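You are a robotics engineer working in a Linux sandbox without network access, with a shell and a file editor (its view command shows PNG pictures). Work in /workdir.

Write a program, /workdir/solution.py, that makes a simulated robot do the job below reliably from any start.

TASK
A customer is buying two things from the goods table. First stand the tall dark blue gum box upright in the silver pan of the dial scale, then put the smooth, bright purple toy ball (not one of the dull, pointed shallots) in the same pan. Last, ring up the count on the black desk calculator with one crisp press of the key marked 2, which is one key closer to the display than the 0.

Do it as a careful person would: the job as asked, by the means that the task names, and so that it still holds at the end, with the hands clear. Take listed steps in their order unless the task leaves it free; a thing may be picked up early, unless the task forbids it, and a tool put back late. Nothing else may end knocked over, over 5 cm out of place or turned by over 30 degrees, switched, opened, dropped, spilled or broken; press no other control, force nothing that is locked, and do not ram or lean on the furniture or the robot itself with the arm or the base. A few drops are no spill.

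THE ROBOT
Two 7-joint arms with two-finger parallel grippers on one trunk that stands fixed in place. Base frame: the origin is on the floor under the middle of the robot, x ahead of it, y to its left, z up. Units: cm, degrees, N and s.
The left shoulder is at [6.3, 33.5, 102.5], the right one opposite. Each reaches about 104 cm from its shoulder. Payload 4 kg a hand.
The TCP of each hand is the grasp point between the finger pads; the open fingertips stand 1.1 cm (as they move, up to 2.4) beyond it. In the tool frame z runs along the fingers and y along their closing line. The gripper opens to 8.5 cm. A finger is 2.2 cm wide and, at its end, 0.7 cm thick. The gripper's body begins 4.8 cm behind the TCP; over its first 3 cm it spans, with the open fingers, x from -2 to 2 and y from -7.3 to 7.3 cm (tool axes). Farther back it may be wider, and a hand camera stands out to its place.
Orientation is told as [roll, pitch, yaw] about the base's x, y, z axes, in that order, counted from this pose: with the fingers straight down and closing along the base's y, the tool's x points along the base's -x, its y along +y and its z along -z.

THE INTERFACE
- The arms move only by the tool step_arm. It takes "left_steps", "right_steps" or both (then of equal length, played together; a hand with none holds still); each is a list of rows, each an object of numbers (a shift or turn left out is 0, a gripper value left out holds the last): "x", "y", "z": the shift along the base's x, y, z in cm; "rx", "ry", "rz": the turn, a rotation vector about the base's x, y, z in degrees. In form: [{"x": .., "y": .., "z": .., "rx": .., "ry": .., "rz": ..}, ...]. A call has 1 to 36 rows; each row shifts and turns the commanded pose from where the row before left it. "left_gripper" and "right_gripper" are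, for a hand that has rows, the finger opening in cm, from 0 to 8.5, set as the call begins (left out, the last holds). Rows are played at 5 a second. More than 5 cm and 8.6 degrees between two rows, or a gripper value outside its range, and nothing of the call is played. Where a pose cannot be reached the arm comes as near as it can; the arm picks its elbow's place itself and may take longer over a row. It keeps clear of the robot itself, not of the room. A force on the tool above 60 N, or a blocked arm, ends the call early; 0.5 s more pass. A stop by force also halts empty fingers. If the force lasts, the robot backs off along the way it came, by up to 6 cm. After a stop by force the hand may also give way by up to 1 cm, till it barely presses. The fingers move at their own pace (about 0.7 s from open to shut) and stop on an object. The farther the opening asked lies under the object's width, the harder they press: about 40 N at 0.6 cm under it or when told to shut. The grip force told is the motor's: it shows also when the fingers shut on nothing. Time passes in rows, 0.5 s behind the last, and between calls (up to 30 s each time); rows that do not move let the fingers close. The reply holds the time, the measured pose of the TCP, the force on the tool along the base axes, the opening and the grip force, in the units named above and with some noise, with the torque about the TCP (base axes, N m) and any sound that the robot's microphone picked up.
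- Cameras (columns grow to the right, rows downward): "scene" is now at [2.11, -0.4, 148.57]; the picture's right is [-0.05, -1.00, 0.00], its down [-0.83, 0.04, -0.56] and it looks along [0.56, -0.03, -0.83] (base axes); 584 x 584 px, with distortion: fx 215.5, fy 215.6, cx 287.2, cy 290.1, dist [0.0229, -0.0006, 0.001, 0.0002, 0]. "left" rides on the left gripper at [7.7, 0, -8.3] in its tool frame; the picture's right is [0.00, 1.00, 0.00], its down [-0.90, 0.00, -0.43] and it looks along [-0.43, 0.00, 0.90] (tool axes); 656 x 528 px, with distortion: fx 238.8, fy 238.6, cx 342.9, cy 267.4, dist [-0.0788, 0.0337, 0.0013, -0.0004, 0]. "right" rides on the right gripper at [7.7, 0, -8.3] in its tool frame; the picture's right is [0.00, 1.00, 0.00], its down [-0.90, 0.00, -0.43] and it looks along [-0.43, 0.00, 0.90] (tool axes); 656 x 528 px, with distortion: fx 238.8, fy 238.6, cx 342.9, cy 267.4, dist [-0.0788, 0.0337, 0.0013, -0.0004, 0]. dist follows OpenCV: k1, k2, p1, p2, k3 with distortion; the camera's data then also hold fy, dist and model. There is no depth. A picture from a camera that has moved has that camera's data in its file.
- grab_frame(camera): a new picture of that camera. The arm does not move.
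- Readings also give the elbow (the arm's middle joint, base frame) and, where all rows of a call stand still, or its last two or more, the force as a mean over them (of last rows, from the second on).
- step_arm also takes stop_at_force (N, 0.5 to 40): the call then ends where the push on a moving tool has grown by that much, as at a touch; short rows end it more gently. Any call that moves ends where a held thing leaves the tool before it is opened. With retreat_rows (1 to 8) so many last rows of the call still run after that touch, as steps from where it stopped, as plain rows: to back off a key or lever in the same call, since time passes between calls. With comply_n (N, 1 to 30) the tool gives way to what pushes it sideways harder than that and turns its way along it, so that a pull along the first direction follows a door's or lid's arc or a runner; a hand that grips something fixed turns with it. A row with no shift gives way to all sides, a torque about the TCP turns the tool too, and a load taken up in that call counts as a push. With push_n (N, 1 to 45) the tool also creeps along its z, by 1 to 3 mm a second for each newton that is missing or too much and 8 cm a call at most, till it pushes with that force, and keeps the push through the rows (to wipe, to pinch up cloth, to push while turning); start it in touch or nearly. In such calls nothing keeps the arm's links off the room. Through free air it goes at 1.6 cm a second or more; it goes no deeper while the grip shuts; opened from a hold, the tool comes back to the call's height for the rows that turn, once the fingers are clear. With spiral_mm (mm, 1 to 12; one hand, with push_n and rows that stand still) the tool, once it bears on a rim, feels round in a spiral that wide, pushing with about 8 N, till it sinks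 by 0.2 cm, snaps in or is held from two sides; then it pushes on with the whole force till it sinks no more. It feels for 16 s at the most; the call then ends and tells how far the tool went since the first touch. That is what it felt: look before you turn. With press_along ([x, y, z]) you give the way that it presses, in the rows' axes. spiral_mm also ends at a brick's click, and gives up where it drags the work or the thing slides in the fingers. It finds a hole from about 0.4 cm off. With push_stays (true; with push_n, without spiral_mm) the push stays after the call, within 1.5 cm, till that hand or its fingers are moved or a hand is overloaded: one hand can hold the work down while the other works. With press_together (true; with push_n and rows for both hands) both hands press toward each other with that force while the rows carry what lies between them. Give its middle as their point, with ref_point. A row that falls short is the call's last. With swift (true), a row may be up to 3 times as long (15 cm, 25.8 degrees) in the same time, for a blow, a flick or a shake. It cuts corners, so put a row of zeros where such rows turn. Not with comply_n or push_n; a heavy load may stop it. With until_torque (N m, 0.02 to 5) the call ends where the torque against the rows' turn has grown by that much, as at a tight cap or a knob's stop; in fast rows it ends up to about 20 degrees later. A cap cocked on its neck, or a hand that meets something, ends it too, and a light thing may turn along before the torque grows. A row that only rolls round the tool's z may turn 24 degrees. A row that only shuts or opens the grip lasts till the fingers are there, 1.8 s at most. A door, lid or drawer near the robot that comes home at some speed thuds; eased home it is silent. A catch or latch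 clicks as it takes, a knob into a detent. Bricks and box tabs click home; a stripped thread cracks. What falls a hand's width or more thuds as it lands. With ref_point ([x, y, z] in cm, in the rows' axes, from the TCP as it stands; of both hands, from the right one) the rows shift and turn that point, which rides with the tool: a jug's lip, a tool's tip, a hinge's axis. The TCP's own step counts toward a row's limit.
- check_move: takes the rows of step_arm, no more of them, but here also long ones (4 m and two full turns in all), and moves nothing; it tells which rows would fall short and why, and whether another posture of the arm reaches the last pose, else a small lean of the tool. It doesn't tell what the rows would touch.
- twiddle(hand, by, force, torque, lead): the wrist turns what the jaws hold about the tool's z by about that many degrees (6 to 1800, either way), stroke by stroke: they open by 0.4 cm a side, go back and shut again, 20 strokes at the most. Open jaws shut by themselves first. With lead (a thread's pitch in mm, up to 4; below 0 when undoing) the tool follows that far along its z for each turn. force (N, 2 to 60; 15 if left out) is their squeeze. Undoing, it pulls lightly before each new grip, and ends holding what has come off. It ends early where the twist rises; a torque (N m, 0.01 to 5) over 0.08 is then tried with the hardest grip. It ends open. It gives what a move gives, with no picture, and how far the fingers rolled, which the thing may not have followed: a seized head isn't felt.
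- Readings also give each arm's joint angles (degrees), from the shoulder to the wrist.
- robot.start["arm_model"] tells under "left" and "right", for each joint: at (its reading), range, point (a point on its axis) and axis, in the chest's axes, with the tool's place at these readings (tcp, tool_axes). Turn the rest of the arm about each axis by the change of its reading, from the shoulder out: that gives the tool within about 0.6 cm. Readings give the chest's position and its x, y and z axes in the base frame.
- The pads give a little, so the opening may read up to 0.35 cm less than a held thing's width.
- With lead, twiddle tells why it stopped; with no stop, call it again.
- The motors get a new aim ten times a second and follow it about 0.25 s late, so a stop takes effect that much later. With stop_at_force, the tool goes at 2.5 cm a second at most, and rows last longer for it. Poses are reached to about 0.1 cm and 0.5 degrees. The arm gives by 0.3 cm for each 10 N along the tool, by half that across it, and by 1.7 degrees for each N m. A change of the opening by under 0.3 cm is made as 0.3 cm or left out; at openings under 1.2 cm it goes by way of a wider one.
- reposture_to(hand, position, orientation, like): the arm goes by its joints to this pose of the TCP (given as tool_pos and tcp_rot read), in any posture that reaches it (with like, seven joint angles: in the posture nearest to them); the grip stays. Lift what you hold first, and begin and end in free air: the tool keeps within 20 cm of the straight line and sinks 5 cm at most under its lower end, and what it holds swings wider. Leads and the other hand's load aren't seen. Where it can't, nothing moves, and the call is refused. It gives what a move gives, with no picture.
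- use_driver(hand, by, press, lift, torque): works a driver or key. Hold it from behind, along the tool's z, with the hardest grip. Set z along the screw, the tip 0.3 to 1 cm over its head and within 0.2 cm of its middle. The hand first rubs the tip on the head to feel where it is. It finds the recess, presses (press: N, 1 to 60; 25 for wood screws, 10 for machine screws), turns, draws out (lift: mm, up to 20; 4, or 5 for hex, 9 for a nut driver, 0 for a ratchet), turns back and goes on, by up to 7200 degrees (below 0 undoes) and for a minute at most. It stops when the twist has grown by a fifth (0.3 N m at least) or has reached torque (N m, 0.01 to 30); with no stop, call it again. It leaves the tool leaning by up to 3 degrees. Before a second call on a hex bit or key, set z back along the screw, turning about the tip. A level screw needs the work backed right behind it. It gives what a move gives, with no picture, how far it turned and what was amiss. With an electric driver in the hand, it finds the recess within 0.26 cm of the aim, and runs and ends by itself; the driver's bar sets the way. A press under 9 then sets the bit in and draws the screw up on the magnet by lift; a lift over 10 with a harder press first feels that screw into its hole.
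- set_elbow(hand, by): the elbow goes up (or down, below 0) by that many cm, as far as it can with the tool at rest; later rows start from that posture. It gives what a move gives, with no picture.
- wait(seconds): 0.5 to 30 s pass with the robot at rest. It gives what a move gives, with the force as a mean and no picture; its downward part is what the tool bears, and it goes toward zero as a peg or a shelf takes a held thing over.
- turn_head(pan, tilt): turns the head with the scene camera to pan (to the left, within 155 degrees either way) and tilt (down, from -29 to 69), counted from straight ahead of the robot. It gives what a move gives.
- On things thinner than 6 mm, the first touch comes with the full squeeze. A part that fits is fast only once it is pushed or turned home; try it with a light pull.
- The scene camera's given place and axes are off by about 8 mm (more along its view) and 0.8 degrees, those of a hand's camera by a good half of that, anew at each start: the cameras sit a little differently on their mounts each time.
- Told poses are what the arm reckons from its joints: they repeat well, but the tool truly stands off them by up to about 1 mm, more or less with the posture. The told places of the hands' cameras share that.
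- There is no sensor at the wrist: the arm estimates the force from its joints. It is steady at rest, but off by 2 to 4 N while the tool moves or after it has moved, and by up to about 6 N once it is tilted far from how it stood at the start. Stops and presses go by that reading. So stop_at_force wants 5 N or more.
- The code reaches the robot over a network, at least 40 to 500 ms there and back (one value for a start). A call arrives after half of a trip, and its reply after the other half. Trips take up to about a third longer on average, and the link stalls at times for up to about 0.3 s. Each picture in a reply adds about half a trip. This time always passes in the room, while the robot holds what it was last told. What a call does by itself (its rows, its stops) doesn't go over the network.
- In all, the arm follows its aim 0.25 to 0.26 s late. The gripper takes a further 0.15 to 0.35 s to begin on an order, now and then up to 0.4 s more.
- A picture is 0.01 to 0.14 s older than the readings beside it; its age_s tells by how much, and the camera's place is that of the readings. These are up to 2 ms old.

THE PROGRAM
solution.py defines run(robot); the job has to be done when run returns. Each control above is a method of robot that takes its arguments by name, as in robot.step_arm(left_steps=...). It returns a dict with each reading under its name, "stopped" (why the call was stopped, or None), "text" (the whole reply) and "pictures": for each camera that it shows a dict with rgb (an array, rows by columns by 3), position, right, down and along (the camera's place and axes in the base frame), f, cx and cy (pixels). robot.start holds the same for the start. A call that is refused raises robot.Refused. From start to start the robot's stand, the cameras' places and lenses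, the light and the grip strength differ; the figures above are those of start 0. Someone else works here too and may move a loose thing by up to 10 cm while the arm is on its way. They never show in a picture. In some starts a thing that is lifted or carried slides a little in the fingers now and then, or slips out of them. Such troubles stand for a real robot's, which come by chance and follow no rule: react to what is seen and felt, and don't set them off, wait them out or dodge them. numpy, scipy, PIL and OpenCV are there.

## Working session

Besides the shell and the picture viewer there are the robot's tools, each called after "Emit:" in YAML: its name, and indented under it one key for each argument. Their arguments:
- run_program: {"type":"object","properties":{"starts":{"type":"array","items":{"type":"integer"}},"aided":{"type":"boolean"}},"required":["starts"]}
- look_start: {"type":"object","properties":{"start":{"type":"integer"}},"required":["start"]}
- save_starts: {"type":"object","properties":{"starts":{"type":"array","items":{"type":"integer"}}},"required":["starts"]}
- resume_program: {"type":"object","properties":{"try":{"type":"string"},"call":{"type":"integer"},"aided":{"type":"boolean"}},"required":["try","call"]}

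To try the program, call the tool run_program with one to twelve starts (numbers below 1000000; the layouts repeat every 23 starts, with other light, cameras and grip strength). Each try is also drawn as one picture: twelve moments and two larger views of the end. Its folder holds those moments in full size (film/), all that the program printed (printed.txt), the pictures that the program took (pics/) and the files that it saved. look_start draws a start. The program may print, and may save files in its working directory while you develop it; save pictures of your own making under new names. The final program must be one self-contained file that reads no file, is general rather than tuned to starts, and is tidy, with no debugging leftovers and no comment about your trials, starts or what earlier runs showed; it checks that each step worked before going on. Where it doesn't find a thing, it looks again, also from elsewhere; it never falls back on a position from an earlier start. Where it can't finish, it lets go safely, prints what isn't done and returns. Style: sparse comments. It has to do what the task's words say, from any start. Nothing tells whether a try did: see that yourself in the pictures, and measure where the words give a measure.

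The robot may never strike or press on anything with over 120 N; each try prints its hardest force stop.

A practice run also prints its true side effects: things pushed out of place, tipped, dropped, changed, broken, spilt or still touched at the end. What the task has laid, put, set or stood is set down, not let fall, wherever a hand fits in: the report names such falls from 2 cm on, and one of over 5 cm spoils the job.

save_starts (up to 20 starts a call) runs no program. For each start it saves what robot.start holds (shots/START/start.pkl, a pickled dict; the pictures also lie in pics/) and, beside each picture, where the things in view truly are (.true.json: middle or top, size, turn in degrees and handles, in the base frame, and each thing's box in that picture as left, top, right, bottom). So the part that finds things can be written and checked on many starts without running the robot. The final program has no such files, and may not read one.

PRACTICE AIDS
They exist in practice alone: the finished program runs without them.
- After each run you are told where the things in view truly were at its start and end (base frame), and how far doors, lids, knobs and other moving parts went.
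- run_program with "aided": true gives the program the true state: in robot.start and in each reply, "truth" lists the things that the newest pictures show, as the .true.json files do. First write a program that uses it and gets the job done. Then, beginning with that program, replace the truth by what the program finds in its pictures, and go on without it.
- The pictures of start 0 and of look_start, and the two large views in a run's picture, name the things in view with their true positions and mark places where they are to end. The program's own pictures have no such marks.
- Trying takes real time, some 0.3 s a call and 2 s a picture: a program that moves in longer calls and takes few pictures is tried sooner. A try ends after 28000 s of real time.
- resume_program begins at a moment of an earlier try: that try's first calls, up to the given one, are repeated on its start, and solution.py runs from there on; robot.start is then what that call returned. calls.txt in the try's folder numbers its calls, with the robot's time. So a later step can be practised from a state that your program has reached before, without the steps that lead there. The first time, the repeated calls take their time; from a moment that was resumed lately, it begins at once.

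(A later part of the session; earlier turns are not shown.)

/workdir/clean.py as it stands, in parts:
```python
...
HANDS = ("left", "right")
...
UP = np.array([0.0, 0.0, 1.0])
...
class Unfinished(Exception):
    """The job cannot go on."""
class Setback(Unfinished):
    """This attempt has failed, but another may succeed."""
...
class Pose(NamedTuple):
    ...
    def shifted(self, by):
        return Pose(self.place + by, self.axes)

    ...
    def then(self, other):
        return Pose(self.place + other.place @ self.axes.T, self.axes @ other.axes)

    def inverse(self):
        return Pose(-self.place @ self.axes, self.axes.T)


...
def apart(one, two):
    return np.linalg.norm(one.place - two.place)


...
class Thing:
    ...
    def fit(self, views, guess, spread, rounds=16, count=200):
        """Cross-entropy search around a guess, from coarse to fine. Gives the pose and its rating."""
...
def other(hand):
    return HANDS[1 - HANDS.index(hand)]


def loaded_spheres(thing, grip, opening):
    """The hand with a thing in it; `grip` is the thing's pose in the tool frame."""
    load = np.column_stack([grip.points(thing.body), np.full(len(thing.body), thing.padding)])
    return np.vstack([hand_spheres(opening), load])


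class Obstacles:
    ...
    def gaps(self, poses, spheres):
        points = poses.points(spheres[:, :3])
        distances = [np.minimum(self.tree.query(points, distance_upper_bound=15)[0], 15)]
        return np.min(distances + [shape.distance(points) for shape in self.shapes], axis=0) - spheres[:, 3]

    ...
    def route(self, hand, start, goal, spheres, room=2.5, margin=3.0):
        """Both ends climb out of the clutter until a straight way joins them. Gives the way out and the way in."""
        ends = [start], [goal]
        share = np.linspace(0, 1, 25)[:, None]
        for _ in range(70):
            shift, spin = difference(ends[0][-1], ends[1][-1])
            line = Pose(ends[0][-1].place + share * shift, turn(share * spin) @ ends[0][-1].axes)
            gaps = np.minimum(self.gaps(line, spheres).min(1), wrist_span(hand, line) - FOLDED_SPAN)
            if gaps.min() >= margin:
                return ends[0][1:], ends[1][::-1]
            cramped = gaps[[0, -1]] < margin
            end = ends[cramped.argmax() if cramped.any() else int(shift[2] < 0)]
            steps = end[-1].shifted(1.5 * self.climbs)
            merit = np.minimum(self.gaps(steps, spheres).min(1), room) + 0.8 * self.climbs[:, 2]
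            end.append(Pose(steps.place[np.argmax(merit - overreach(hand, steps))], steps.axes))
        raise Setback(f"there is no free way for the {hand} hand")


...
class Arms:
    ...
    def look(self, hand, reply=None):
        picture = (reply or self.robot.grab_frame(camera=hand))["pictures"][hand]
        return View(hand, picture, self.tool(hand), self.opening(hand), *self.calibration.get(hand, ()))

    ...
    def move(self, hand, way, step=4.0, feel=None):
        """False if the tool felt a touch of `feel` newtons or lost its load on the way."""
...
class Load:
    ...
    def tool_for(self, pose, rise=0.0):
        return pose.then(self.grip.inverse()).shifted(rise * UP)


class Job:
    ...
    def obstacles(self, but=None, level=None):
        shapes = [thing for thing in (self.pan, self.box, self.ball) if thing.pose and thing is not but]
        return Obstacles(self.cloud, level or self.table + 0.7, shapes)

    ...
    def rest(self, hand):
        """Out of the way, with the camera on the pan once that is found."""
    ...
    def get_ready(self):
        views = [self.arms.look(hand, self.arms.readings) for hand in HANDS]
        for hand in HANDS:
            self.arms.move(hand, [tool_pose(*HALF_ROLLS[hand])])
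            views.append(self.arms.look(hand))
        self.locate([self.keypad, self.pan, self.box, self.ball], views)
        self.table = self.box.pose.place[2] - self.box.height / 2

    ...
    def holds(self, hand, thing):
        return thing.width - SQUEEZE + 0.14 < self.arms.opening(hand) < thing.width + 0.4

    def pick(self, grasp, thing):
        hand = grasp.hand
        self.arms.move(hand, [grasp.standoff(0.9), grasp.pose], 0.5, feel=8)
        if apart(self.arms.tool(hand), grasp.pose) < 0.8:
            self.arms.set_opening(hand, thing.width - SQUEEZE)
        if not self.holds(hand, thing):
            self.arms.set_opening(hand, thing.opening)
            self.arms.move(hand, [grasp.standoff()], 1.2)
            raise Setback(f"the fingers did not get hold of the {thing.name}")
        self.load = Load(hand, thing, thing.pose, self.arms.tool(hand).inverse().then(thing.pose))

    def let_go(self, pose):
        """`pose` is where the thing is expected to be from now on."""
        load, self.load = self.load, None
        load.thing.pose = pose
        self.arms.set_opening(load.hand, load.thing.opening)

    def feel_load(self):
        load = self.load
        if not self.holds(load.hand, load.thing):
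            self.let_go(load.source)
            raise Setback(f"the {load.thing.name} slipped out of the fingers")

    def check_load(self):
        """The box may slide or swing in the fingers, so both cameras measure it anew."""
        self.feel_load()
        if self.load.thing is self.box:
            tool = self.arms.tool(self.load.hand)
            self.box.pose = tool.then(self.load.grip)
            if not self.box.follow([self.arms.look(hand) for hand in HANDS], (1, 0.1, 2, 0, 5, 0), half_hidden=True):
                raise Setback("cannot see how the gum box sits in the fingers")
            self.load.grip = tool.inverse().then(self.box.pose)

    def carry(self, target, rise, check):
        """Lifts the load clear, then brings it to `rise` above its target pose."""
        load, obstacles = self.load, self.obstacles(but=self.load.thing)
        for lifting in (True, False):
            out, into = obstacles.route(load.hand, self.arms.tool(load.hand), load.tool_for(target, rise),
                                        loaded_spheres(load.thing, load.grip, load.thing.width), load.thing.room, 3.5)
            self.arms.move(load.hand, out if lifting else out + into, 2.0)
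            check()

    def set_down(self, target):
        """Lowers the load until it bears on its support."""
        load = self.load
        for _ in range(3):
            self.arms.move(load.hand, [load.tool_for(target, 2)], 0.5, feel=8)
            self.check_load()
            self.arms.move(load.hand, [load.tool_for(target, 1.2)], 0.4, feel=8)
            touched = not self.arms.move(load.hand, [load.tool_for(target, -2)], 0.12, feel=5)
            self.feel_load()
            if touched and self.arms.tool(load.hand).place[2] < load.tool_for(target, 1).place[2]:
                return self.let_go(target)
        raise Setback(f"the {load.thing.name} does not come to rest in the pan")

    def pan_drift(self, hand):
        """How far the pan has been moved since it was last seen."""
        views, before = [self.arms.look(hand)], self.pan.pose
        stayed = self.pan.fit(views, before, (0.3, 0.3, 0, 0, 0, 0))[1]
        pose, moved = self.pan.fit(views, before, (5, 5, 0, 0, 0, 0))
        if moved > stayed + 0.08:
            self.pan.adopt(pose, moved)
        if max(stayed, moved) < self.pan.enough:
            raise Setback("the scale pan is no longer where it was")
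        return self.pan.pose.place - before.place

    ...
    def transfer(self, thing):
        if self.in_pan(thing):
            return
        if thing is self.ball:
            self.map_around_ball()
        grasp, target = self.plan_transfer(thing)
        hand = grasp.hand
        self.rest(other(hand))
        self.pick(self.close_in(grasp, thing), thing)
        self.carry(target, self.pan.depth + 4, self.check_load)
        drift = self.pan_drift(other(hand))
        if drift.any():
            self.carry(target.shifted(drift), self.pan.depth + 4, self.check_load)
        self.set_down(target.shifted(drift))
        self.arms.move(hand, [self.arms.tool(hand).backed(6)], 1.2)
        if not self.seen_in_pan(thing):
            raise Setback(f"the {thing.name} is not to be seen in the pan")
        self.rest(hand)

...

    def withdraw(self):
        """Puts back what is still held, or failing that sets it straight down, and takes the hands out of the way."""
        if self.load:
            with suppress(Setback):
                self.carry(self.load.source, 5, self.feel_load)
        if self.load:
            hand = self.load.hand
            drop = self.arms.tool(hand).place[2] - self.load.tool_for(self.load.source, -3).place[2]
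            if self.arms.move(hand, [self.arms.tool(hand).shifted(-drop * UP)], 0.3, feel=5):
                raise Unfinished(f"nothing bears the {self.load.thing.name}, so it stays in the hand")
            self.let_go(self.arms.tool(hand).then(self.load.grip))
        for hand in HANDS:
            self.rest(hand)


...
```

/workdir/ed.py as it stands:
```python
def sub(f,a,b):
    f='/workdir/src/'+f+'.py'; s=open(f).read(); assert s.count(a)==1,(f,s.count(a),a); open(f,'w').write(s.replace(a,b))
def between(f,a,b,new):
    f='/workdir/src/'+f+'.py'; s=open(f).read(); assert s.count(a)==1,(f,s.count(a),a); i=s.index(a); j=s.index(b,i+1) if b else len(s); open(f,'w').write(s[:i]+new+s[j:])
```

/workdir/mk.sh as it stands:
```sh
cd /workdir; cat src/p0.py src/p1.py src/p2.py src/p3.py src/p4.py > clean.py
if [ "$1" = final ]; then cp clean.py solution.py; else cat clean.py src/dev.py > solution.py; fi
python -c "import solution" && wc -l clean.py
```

```bash
cd /workdir && cat > e10.py <<'E'
from ed import *
sub('p3','''            merit = np.minimum(self.gaps(steps, spheres).min(1), room) + 0.8 * self.climbs[:, 2]
''','''            up_and_back = np.r_[-0.25 * steps.axes[:2, 2], 0.8]
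            merit = np.minimum(self.gaps(steps, spheres).min(1), room) + self.climbs @ up_and_back
''')
between('p4','    def check_load(self):','    def pan_drift(','''    def check_load(self):
        """The box may slide or swing in the fingers, so both cameras measure it anew."""
        self.feel_load()
        if self.load.thing is self.box:
            tool, views = self.arms.tool(self.load.hand), [self.arms.look(hand) for hand in HANDS]
            pose, rating = self.box.fit(views, tool.then(self.load.grip), (1, 0.1, 2, 0, 5, 0))
            if rating > 0.15:
                self.load.grip = tool.inverse().then(pose)

    def route_for_load(self, target, rise):
        load = self.load
        return self.obstacles(but=load.thing).route(
            load.hand, self.arms.tool(load.hand), load.tool_for(target, rise),
            loaded_spheres(load.thing, load.grip, load.thing.width), load.thing.room, 3.5)

    def lift(self, target, rise):
        """The first few centimetres of the way show whether the grip holds."""
        load, grip = self.load, self.load.grip
        self.arms.move(load.hand, self.route_for_load(target, rise)[0][:5], 2.0)
        self.check_load()
        if apart(load.grip, grip) > 1.8:
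            raise Setback(f"the {load.thing.name} slides in the fingers")

    def carry(self, target, rise):
        """Lifts the load clear, then brings it to `rise` above its target pose."""
        for lifting in (True, False):
            out, into = self.route_for_load(target, rise)
            self.arms.move(self.load.hand, out if lifting else out + into, 2.0)
            self.check_load()

    def set_down(self, target):
        """Lowers the load until it bears on its support."""
        load = self.load
        for _ in range(3):
            self.arms.move(load.hand, [load.tool_for(target, 2)], 0.5, feel=8)
            self.check_load()
            self.arms.move(load.hand, [load.tool_for(target, 1.2)], 0.4, feel=8)
            touched = not self.arms.move(load.hand, [load.tool_for(target, -2)], 0.12, feel=5)
            self.feel_load()
            if touched and self.arms.tool(load.hand).place[2] < load.tool_for(target, 1).place[2]:
                return self.let_go(target)
        raise Setback(f"the {load.thing.name} does not come to rest")

''')
sub('p4','''        self.carry(target, self.pan.depth + 4, self.check_load)
''','''        self.lift(target, rise)
        self.carry(target, rise)
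''')
sub('p4','self.carry(target.shifted(drift), self.pan.depth + 4, self.check_load)','self.carry(target.shifted(drift), rise)')
sub('p4','''        hand = grasp.hand
        self.rest(other(hand))''','''        hand, rise = grasp.hand, self.pan.depth + 4
        self.rest(other(hand))''')
between('p4','    def withdraw(self):','        for hand in HANDS:\n            self.rest(hand)','''    def put_back(self):
        """Returns the load to where it stood, or failing that sets it straight down."""
        load = self.load
        with suppress(Setback):
            if apart(self.arms.tool(load.hand), load.tool_for(load.source)) > 10:
                self.carry(load.source, 5)
            self.set_down(load.source)
        if self.load:
            tool = self.arms.tool(load.hand)
            drop = tool.place[2] - load.tool_for(load.source, -3).place[2]
            if self.arms.move(load.hand, [tool.shifted(-drop * UP)], 0.3, feel=5):
                raise Unfinished(f"nothing bears the {load.thing.name}, so it stays in the hand")
            self.let_go(self.arms.tool(load.hand).then(load.grip))

    def withdraw(self):
        if self.load:
            self.put_back()
''')
E
python e10.py && sh mk.sh
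```

```text
1220 clean.py
```

Emit:
run_program:
  starts: [107,116,118,202,204,205]

```text
start 107: the program ran to its end; ended at 330 s after 188 calls; force stops 0; side effects: none; picture: runs/030_start107/film.png
truly, at the start (base frame, cm): mint gum box middle [76.5, 6.5, 69.7], turned -124.0 degrees; scale pan middle [69.9, -12.5, 89.7], turned -126.0 degrees; toy ball middle [53.8, -10.3, 63.2], turned -128.0 degrees; calculator two key middle [76.6, 27.4, 63.4], slid to -0.0 (shut 0.0, open 0.2); price card middle [69.9, -12.5, 87.4], its own corners [[69.0, -7.2, 87.3], [65.6, -15.6, 87.3], [70.8, -17.7, 87.3], [74.2, -9.3, 87.3]], 100% lying open
truly, at the end (base frame, cm): mint gum box middle [71.1, 4.9, 70.6], turned -139.0 degrees; scale pan middle [69.9, -12.5, 89.7], turned -126.0 degrees; toy ball middle [53.8, -10.3, 63.2], turned -128.0 degrees; calculator two key middle [76.6, 27.4, 63.4], slid to -0.0 (shut 0.0, open 0.2)
truly, parts that move: calculator two key slides from 0 (shut) to 2 (open) mm: -0 at the start, -0 to -0 on the way, -0 at the end; scale needle turns from -60 (shut) to 420 (open) degrees: -0.1 at the start, -0.1 to -0.1 on the way, -0.1 at the end; ribbed bucket handle turns from 0 (shut) to 120 (open) degrees: -0 at the start, -0 to -0 on the way, -0 at the end; calculator plus key slides from 0 (shut) to 2 (open) mm: -0 at the start, -0 to -0 on the way, -0 at the end; calculator equals key slides from 0 (shut) to 2 (open) mm: -0 at the start, -0 to -0 on the way, -0 at the end; scale platform slides from -2 (shut) to 16 (open) mm: -0 at the start, -0 to -0 on the way, -0 at the end; zero screw turns from -90 (shut) to 90 (open) degrees: -0 at the start, -0 to -0 on the way, -0 at the end
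Stopped: cannot find the gum box. Not done: stand the gum box in the pan; put the toy ball in the pan; press the 2 once.

start 116: the program ran to its end; ended at 278 s after 123 calls; force stops 0; side effects: none; picture: runs/030_start116/film.png
truly, at the start (base frame, cm): mint gum box middle [79.9, -3.7, 69.7], turned -131.0 degrees; scale pan middle [71.1, -21.8, 89.7], turned -133.0 degrees; toy ball middle [55.4, -17.7, 63.2], turned -135.0 degrees; calculator two key middle [82.3, 17.1, 63.4], slid to -0.0 (shut 0.0, open 0.2); price card middle [71.1, -21.8, 87.4], its own corners [[70.8, -16.5, 87.3], [66.5, -24.4, 87.3], [71.4, -27.1, 87.3], [75.7, -19.2, 87.3]], 100% lying open
truly, at the end (base frame, cm): mint gum box middle [71.5, -21.4, 95.6], turned -130.0 degrees; scale pan middle [71.1, -21.8, 89.6], turned -133.0 degrees; toy ball middle [67.8, -25.0, 89.0], turned -142.0 degrees; calculator two key middle [82.4, 17.1, 63.4], slid to -0.0 (shut 0.0, open 0.2); price card middle [71.1, -21.8, 87.3], its own corners [[70.8, -16.5, 87.3], [66.5, -24.4, 87.3], [71.4, -27.0, 87.3], [75.7, -19.2, 87.3]], 100% lying open
truly, parts that move: calculator two key slides from 0 (shut) to 2 (open) mm: -0 at the start, -0 to -0 on the way, -0 at the end; scale needle turns from -60 (shut) to 420 (open) degrees: -0.1 at the start, -0.1 to 18.8 on the way, 11.1 at the end; calculator clear key slides from 0 (shut) to 2 (open) mm: -0 at the start, -0 to -0 on the way, -0 at the end; calculator zero key slides from 0 (shut) to 2 (open) mm: -0 at the start, -0 to -0 on the way, -0 at the end; calculator one key slides from 0 (shut) to 2 (open) mm: -0 at the start, -0 to -0 on the way, -0 at the end; calculator equals key slides from 0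 (shut) to 2 (open) mm: -0 at the start, -0 to -0 on the way, -0 at the end; calculator plus key slides from 0 (shut) to 2 (open) mm: -0 at the start, -0 to -0 on the way, -0 at the end; scale platform slides from -2 (shut) to 16 (open) mm: -0 at the start, -0 to -0 on the way, -0 at the end

start 118: the program ran to its end; ended at 275 s after 122 calls; force stops 0; side effects: none; picture: runs/030_start118/film.png
truly, at the start (base frame, cm): mint gum box middle [82.3, 5.5, 69.7], turned -125.0 degrees; scale pan middle [75.5, -13.4, 89.7], turned -127.0 degrees; toy ball middle [59.5, -11.1, 63.2], turned -129.0 degrees; calculator two key middle [82.5, 26.5, 63.4], slid to -0.0 (shut 0.0, open 0.2); price card middle [75.5, -13.4, 87.4], its own corners [[74.7, -8.2, 87.3], [71.2, -16.5, 87.3], [76.4, -18.6, 87.3], [79.9, -10.3, 87.3]], 100% lying open
truly, at the end (base frame, cm): mint gum box middle [75.9, -13.0, 95.6], turned -124.0 degrees; scale pan middle [75.6, -13.4, 89.6], turned -127.0 degrees; toy ball middle [73.1, -16.7, 89.0], turned -127.0 degrees; calculator two key middle [82.5, 26.5, 63.4], slid to -0.0 (shut 0.0, open 0.2)
truly, parts that move: calculator two key slides from 0 (shut) to 2 (open) mm: -0 at the start, -0 to -0 on the way, -0 at the end; scale needle turns from -60 (shut) to 420 (open) degrees: -0.1 at the start, -0.1 to 18.5 on the way, 11.1 at the end; calculator plus key slides from 0 (shut) to 2 (open) mm: -0 at the start, -0 to -0 on the way, -0 at the end; calculator equals key slides from 0 (shut) to 2 (open) mm: -0 at the start, -0 to -0 on the way, -0 at the end; scale platform slides from -2 (shut) to 16 (open) mm: -0 at the start, -0 to -0 on the way, -0 at the end; calculator zero key slides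 from 0 (shut) to 2 (open) mm: -0 at the start, -0 to -0 on the way, -0 at the end; zero screw turns from -90 (shut) to 90 (open) degrees: -0 at the start, -0 to -0 on the way, -0 at the end; salt heap slides from -77 (shut) to 6 (open) mm: -0.1 at the start, -0.1 to -0.1 on the way, -0.1 at the end

start 202: the program ran to its end; ended at 249 s after 122 calls; force stops 0; side effects: none; picture: runs/030_start202/film.png
truly, at the start (base frame, cm): mint gum box middle [82.1, -4.1, 69.7], turned -135.0 degrees; scale pan middle [72.1, -21.5, 89.7], turned -137.0 degrees; toy ball middle [56.7, -16.4, 63.2], turned -139.0 degrees; calculator two key middle [86.1, 16.4, 63.4], slid to -0.0 (shut 0.0, open 0.2); price card middle [72.1, -21.5, 87.4], its own corners [[72.2, -16.2, 87.3], [67.4, -23.8, 87.3], [72.1, -26.8, 87.3], [76.9, -19.3, 87.3]], 100% lying open
truly, at the end (base frame, cm): mint gum box middle [72.7, -21.1, 95.6], turned -134.0 degrees; scale pan middle [72.1, -21.5, 89.6], turned -137.0 degrees; toy ball middle [68.8, -24.7, 89.0], turned -147.0 degrees; calculator two key middle [86.1, 16.4, 63.4], slid to -0.0 (shut 0.0, open 0.2); price card middle [72.1, -21.6, 87.3], its own corners [[72.2, -16.3, 87.3], [67.3, -23.8, 87.3], [72.0, -26.9, 87.3], [76.9, -19.3, 87.3]], 100% lying open
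truly, parts that move: calculator two key slides from 0 (shut) to 2 (open) mm: -0 at the start, -0 to -0 on the way, -0 at the end; scale needle turns from -60 (shut) to 420 (open) degrees: -0.1 at the start, -0.1 to 15.9 on the way, 11 at the end; calculator clear key slides from 0 (shut) to 2 (open) mm: -0 at the start, -0 to -0 on the way, -0 at the end; calculator zero key slides from 0 (shut) to 2 (open) mm: -0 at the start, -0 to -0 on the way, -0 at the end; calculator one key slides from 0 (shut) to 2 (open) mm: -0 at the start, -0 to -0 on the way, -0 at the end; calculator plus key slides from 0 (shut) to 2 (open) mm: -0 at the start, -0 to -0 on the way, -0 at the end; calculator equals key slides from 0 (shut) to 2 (open) mm: -0 at the start, -0 to -0 on the way, -0 at the end; scale platform slides from -2 (shut) to 16 (open) mm: -0 at the start, -0 to -0 on the way, -0 at the end

start 204: the program ran to its end; ended at 233 s after 123 calls; force stops 0; side effects: none; picture: runs/030_start204/film.png
truly, at the start (base frame, cm): mint gum box middle [83.0, -7.9, 69.7], turned -136.0 degrees; scale pan middle [72.6, -25.2, 89.7], turned -138.0 degrees; toy ball middle [57.3, -19.8, 63.2], turned -140.0 degrees; calculator two key middle [87.2, 12.6, 63.4], slid to -0.0 (shut 0.0, open 0.2); price card middle [72.6, -25.2, 87.4], its own corners [[72.8, -19.9, 87.3], [67.8, -27.3, 87.3], [72.5, -30.5, 87.3], [77.5, -23.0, 87.3]], 100% lying open
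truly, at the end (base frame, cm): mint gum box middle [73.2, -24.8, 95.6], turned -135.0 degrees; scale pan middle [72.6, -25.2, 89.6], turned -138.0 degrees; toy ball middle [68.6, -28.5, 89.0], turned -143.0 degrees; calculator two key middle [87.3, 12.5, 63.4], slid to -0.0 (shut 0.0, open 0.2); price card middle [72.6, -25.2, 87.3], its own corners [[72.8, -19.9, 87.3], [67.8, -27.3, 87.3], [72.4, -30.5, 87.3], [77.4, -23.0, 87.3]], 100% lying open
truly, parts that move: calculator two key slides from 0 (shut) to 2 (open) mm: -0 at the start, -0 to -0 on the way, -0 at the end; scale needle turns from -60 (shut) to 420 (open) degrees: -0.1 at the start, -0.1 to 18.5 on the way, 11 at the end; calculator clear key slides from 0 (shut) to 2 (open) mm: -0 at the start, -0 to -0 on the way, -0 at the end; calculator zero key slides from 0 (shut) to 2 (open) mm: -0 at the start, -0 to -0 on the way, -0 at the end; calculator one key slides from 0 (shut) to 2 (open) mm: -0 at the start, -0 to -0 on the way, -0 at the end; calculator plus key slides from 0 (shut) to 2 (open) mm: -0 at the start, -0 to -0 on the way, -0 at the end; calculator equals key slides from 0 (shut) to 2 (open) mm: -0 at the start, -0 to -0 on the way, -0 at the end; scale platform slides from -2 (shut) to 16 (open) mm: -0 at the start, -0 to -0 on the way, -0 at the end

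start 205: the program ran to its end; ended at 259 s after 123 calls; force stops 0; side effects: none; picture: runs/030_start205/film.png
truly, at the start (base frame, cm): mint gum box middle [81.7, -10.0, 69.7], turned -138.0 degrees; scale pan middle [70.8, -26.9, 89.7], turned -140.0 degrees; toy ball middle [55.7, -21.0, 63.2], turned -142.0 degrees; calculator two key middle [86.6, 10.3, 63.4], slid to -0.0 (shut 0.0, open 0.2); price card middle [70.8, -26.9, 87.4], its own corners [[71.1, -21.6, 87.3], [65.9, -28.9, 87.3], [70.4, -32.2, 87.3], [75.7, -24.9, 87.3]], 100% lying open
truly, at the end (base frame, cm): mint gum box middle [71.4, -26.5, 95.6], turned -136.0 degrees; scale pan middle [70.8, -26.9, 89.6], turned -140.0 degrees; toy ball middle [66.3, -30.1, 89.0], turned -165.0 degrees; calculator two key middle [86.8, 10.3, 63.4], slid to -0.0 (shut 0.0, open 0.2); price card middle [70.8, -26.8, 87.3], its own corners [[71.1, -21.5, 87.3], [65.9, -28.8, 87.3], [70.4, -32.1, 87.3], [75.6, -24.8, 87.3]], 100% lying open; zero screw middle [76.7, -34.0, 78.4], turned to -0.0 degrees (shut -90.0, open 90.0)
truly, parts that move: calculator two key slides from 0 (shut) to 2 (open) mm: -0 at the start, -0 to -0 on the way, -0 at the end; scale needle turns from -60 (shut) to 420 (open) degrees: -0.1 at the start, -0.1 to 16.5 on the way, 11 at the end; calculator clear key slides from 0 (shut) to 2 (open) mm: -0 at the start, -0 to -0 on the way, -0 at the end; calculator one key slides from 0 (shut) to 2 (open) mm: -0 at the start, -0 to -0 on the way, -0 at the end; calculator zero key slides from 0 (shut) to 2 (open) mm: -0 at the start, -0 to -0 on the way, -0 at the end; calculator plus key slides from 0 (shut) to 2 (open) mm: -0 at the start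, -0 to -0 on the way, -0 at the end; calculator equals key slides from 0 (shut) to 2 (open) mm: -0 at the start, -0 to -0 on the way, -0 at the end; scale platform slides from -2 (shut) to 16 (open) mm: -0 at the start, -0 to -0 on the way, -0 at the end
```

```bash
cd /workdir && export OMP_NUM_THREADS=1 OPENBLAS_NUM_THREADS=1 && python sm.py 030 all 2>&1 | tail -80; ls runs | tail -8
```

```text
start107 LOC A:Key.73 A:Box.91 A:Bal.66 [l z72.6 a-33 t62 g0.64] [l z98.4 a-33 t62 g0.00] Box.85 Box.86 Box.40 <S the gum box slides in the fingers> Box.27 stop LOC <S the right arm did not reach its pose> <U right [-88  41 -58  90 -28  71 104] None> A:Box.36 <U left [-63  41 -62  91 -30  59  96] None> <U right [-88  42 -59  90 -28  72 104] None> A:Box.45 <U left [-62  40 -61  91 -30  59  97] None> <U right [-88  42 -59  90 -28  72 104] None> A:Box.48 <U left [-62  41 -62  91 -29  59  96] None>
   >> Stopped: cannot find the gum box. Not done: stand the gum box in the pan; put the toy ball in the pan; press the 2 once.
start116 LOC A:Key.78 A:Box.94 A:Bal.66 <U right [-87  31 -47  99 -42  69 112] None> [l z72.4 a-40 t62 g0.62] [l z98.4 a-40 t62 g0.00] Box.89 Box.90 Box.43 Box.82 Box.69 Pan.57 Pan.57 Box.73 stop Box.99 <U left [-61  42 -61  89 -29  61  96] None> [r z79.6 a18 t20 g3.23] Bal.73 [r z64.4 a50 t28 g-0.20] [r z90. a42 t36 g0.00] Bal.72 Bal.71 Bal.72 Pan.50 Pan.50 stop Bal.32 <S the right arm did not reach its pose> <U right [-87  31 -47  99 -42  68 112] None> Box.80 [l z66.3 a-12 t36 g2.89] Key.99 Key.99 D0 click Key.99 D2
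start118 LOC A:Key.79 A:Box.86 A:Bal.68 [l z72.6 a-34 t56 g0.52] [l z98.4 a-34 t56 g0.00] Box.94 Box.96 Box.45 Box.67 Box.59 Pan.57 Pan.57 Box.72 stop Box.99 <U left [-66  38 -63  97 -33  52  96] None> [r z79.8 a23 t20 g3.24] Bal.72 [r z64.4 a55 t44 g-0.28] [r z90. a56 t40 g0.00] Bal.73 Bal.74 Bal.74 Pan.49 Pan.49 stop Bal.24 <U right [-87  34 -49  96 -38  70 110] None> Box.72 [l z66.3 a-5 t32 g2.79] Key.99 Key.99 D0 click Key.99 D2
start202 LOC A:Key.64 A:Box.86 A:Bal.65 [l z72.8 a-43 t56 g0.37] [l z98.5 a-43 t56 g0.00] Box.95 Box.99 Box.47 Box.63 Box.72 Pan.55 Pan.55 Box.73 stop Box.89 <S the left arm did not reach its pose> <U left [-62  41 -62  91 -29  60  96] None> [r z80.2 a19 t20 g3.17] Bal.71 [r z64.6 a51 t28 g-0.16] [r z90.1 a42 t36 g0.00] Bal.70 Bal.70 Bal.69 Pan.47 Pan.47 stop Bal.34 <U right [-87  30 -46 100 -43  68 113] None> Box.72 [l z66.4 a-12 t36 g2.54] Key.99 Key.99 D0 click Key.99 D2
start204 LOC A:Key.69 A:Box.83 A:Bal.69 <U left [-61  41 -61  90 -29  61  96] None> [l z72.5 a-45 t62 g0.86] [l z98.4 a-45 t62 g0.00] Box.88 Box.89 Box.43 Box.72 Box.65 Pan.56 Pan.56 Box.71 stop Box.85 [r z79.6 a15 t20 g3.23] Bal.73 [r z64.5 a43 t44 g-0.19] [r z90.3 a39 t36 g0.00] Bal.74 Bal.74 Bal.74 Pan.49 Pan.49 stop Bal.48 <U right [-87  26 -42 104 -49  66 115] None> Box.61 [l z66.3 a-15 t36 g2.71] Key.99 Key.99 D0 click Key.99 D2
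start205 LOC A:Key.57 A:Box.90 A:Bal.63 <U left [-61  43 -61  88 -28  63  96] None> [l z72.5 a-47 t62 g0.54] [l z98.3 a-47 t62 g0.00] Box.89 Box.89 Box.48 Box.65 Box.81 Pan.56 Pan.56 Box.72 stop Box.88 [r z80.2 a14 t20 g3.28] short Bal.71 [r z64.8 a50 t32 g-0.07] [r z90.2 a38 t36 g0.00] Bal.69 Bal.71 Bal.70 Pan.45 Pan.45 stop Bal.44 <S the right arm did not reach its pose> <U right [-87  26 -42 104 -49  66 115] None> Box.71 [l z66.3 a-16 t36 g2.57] Key.99 Key.99 D0 click Key.99 D2
028_start118
029_start118
030_start107
030_start116
030_start118
030_start202
030_start204
030_start205
```

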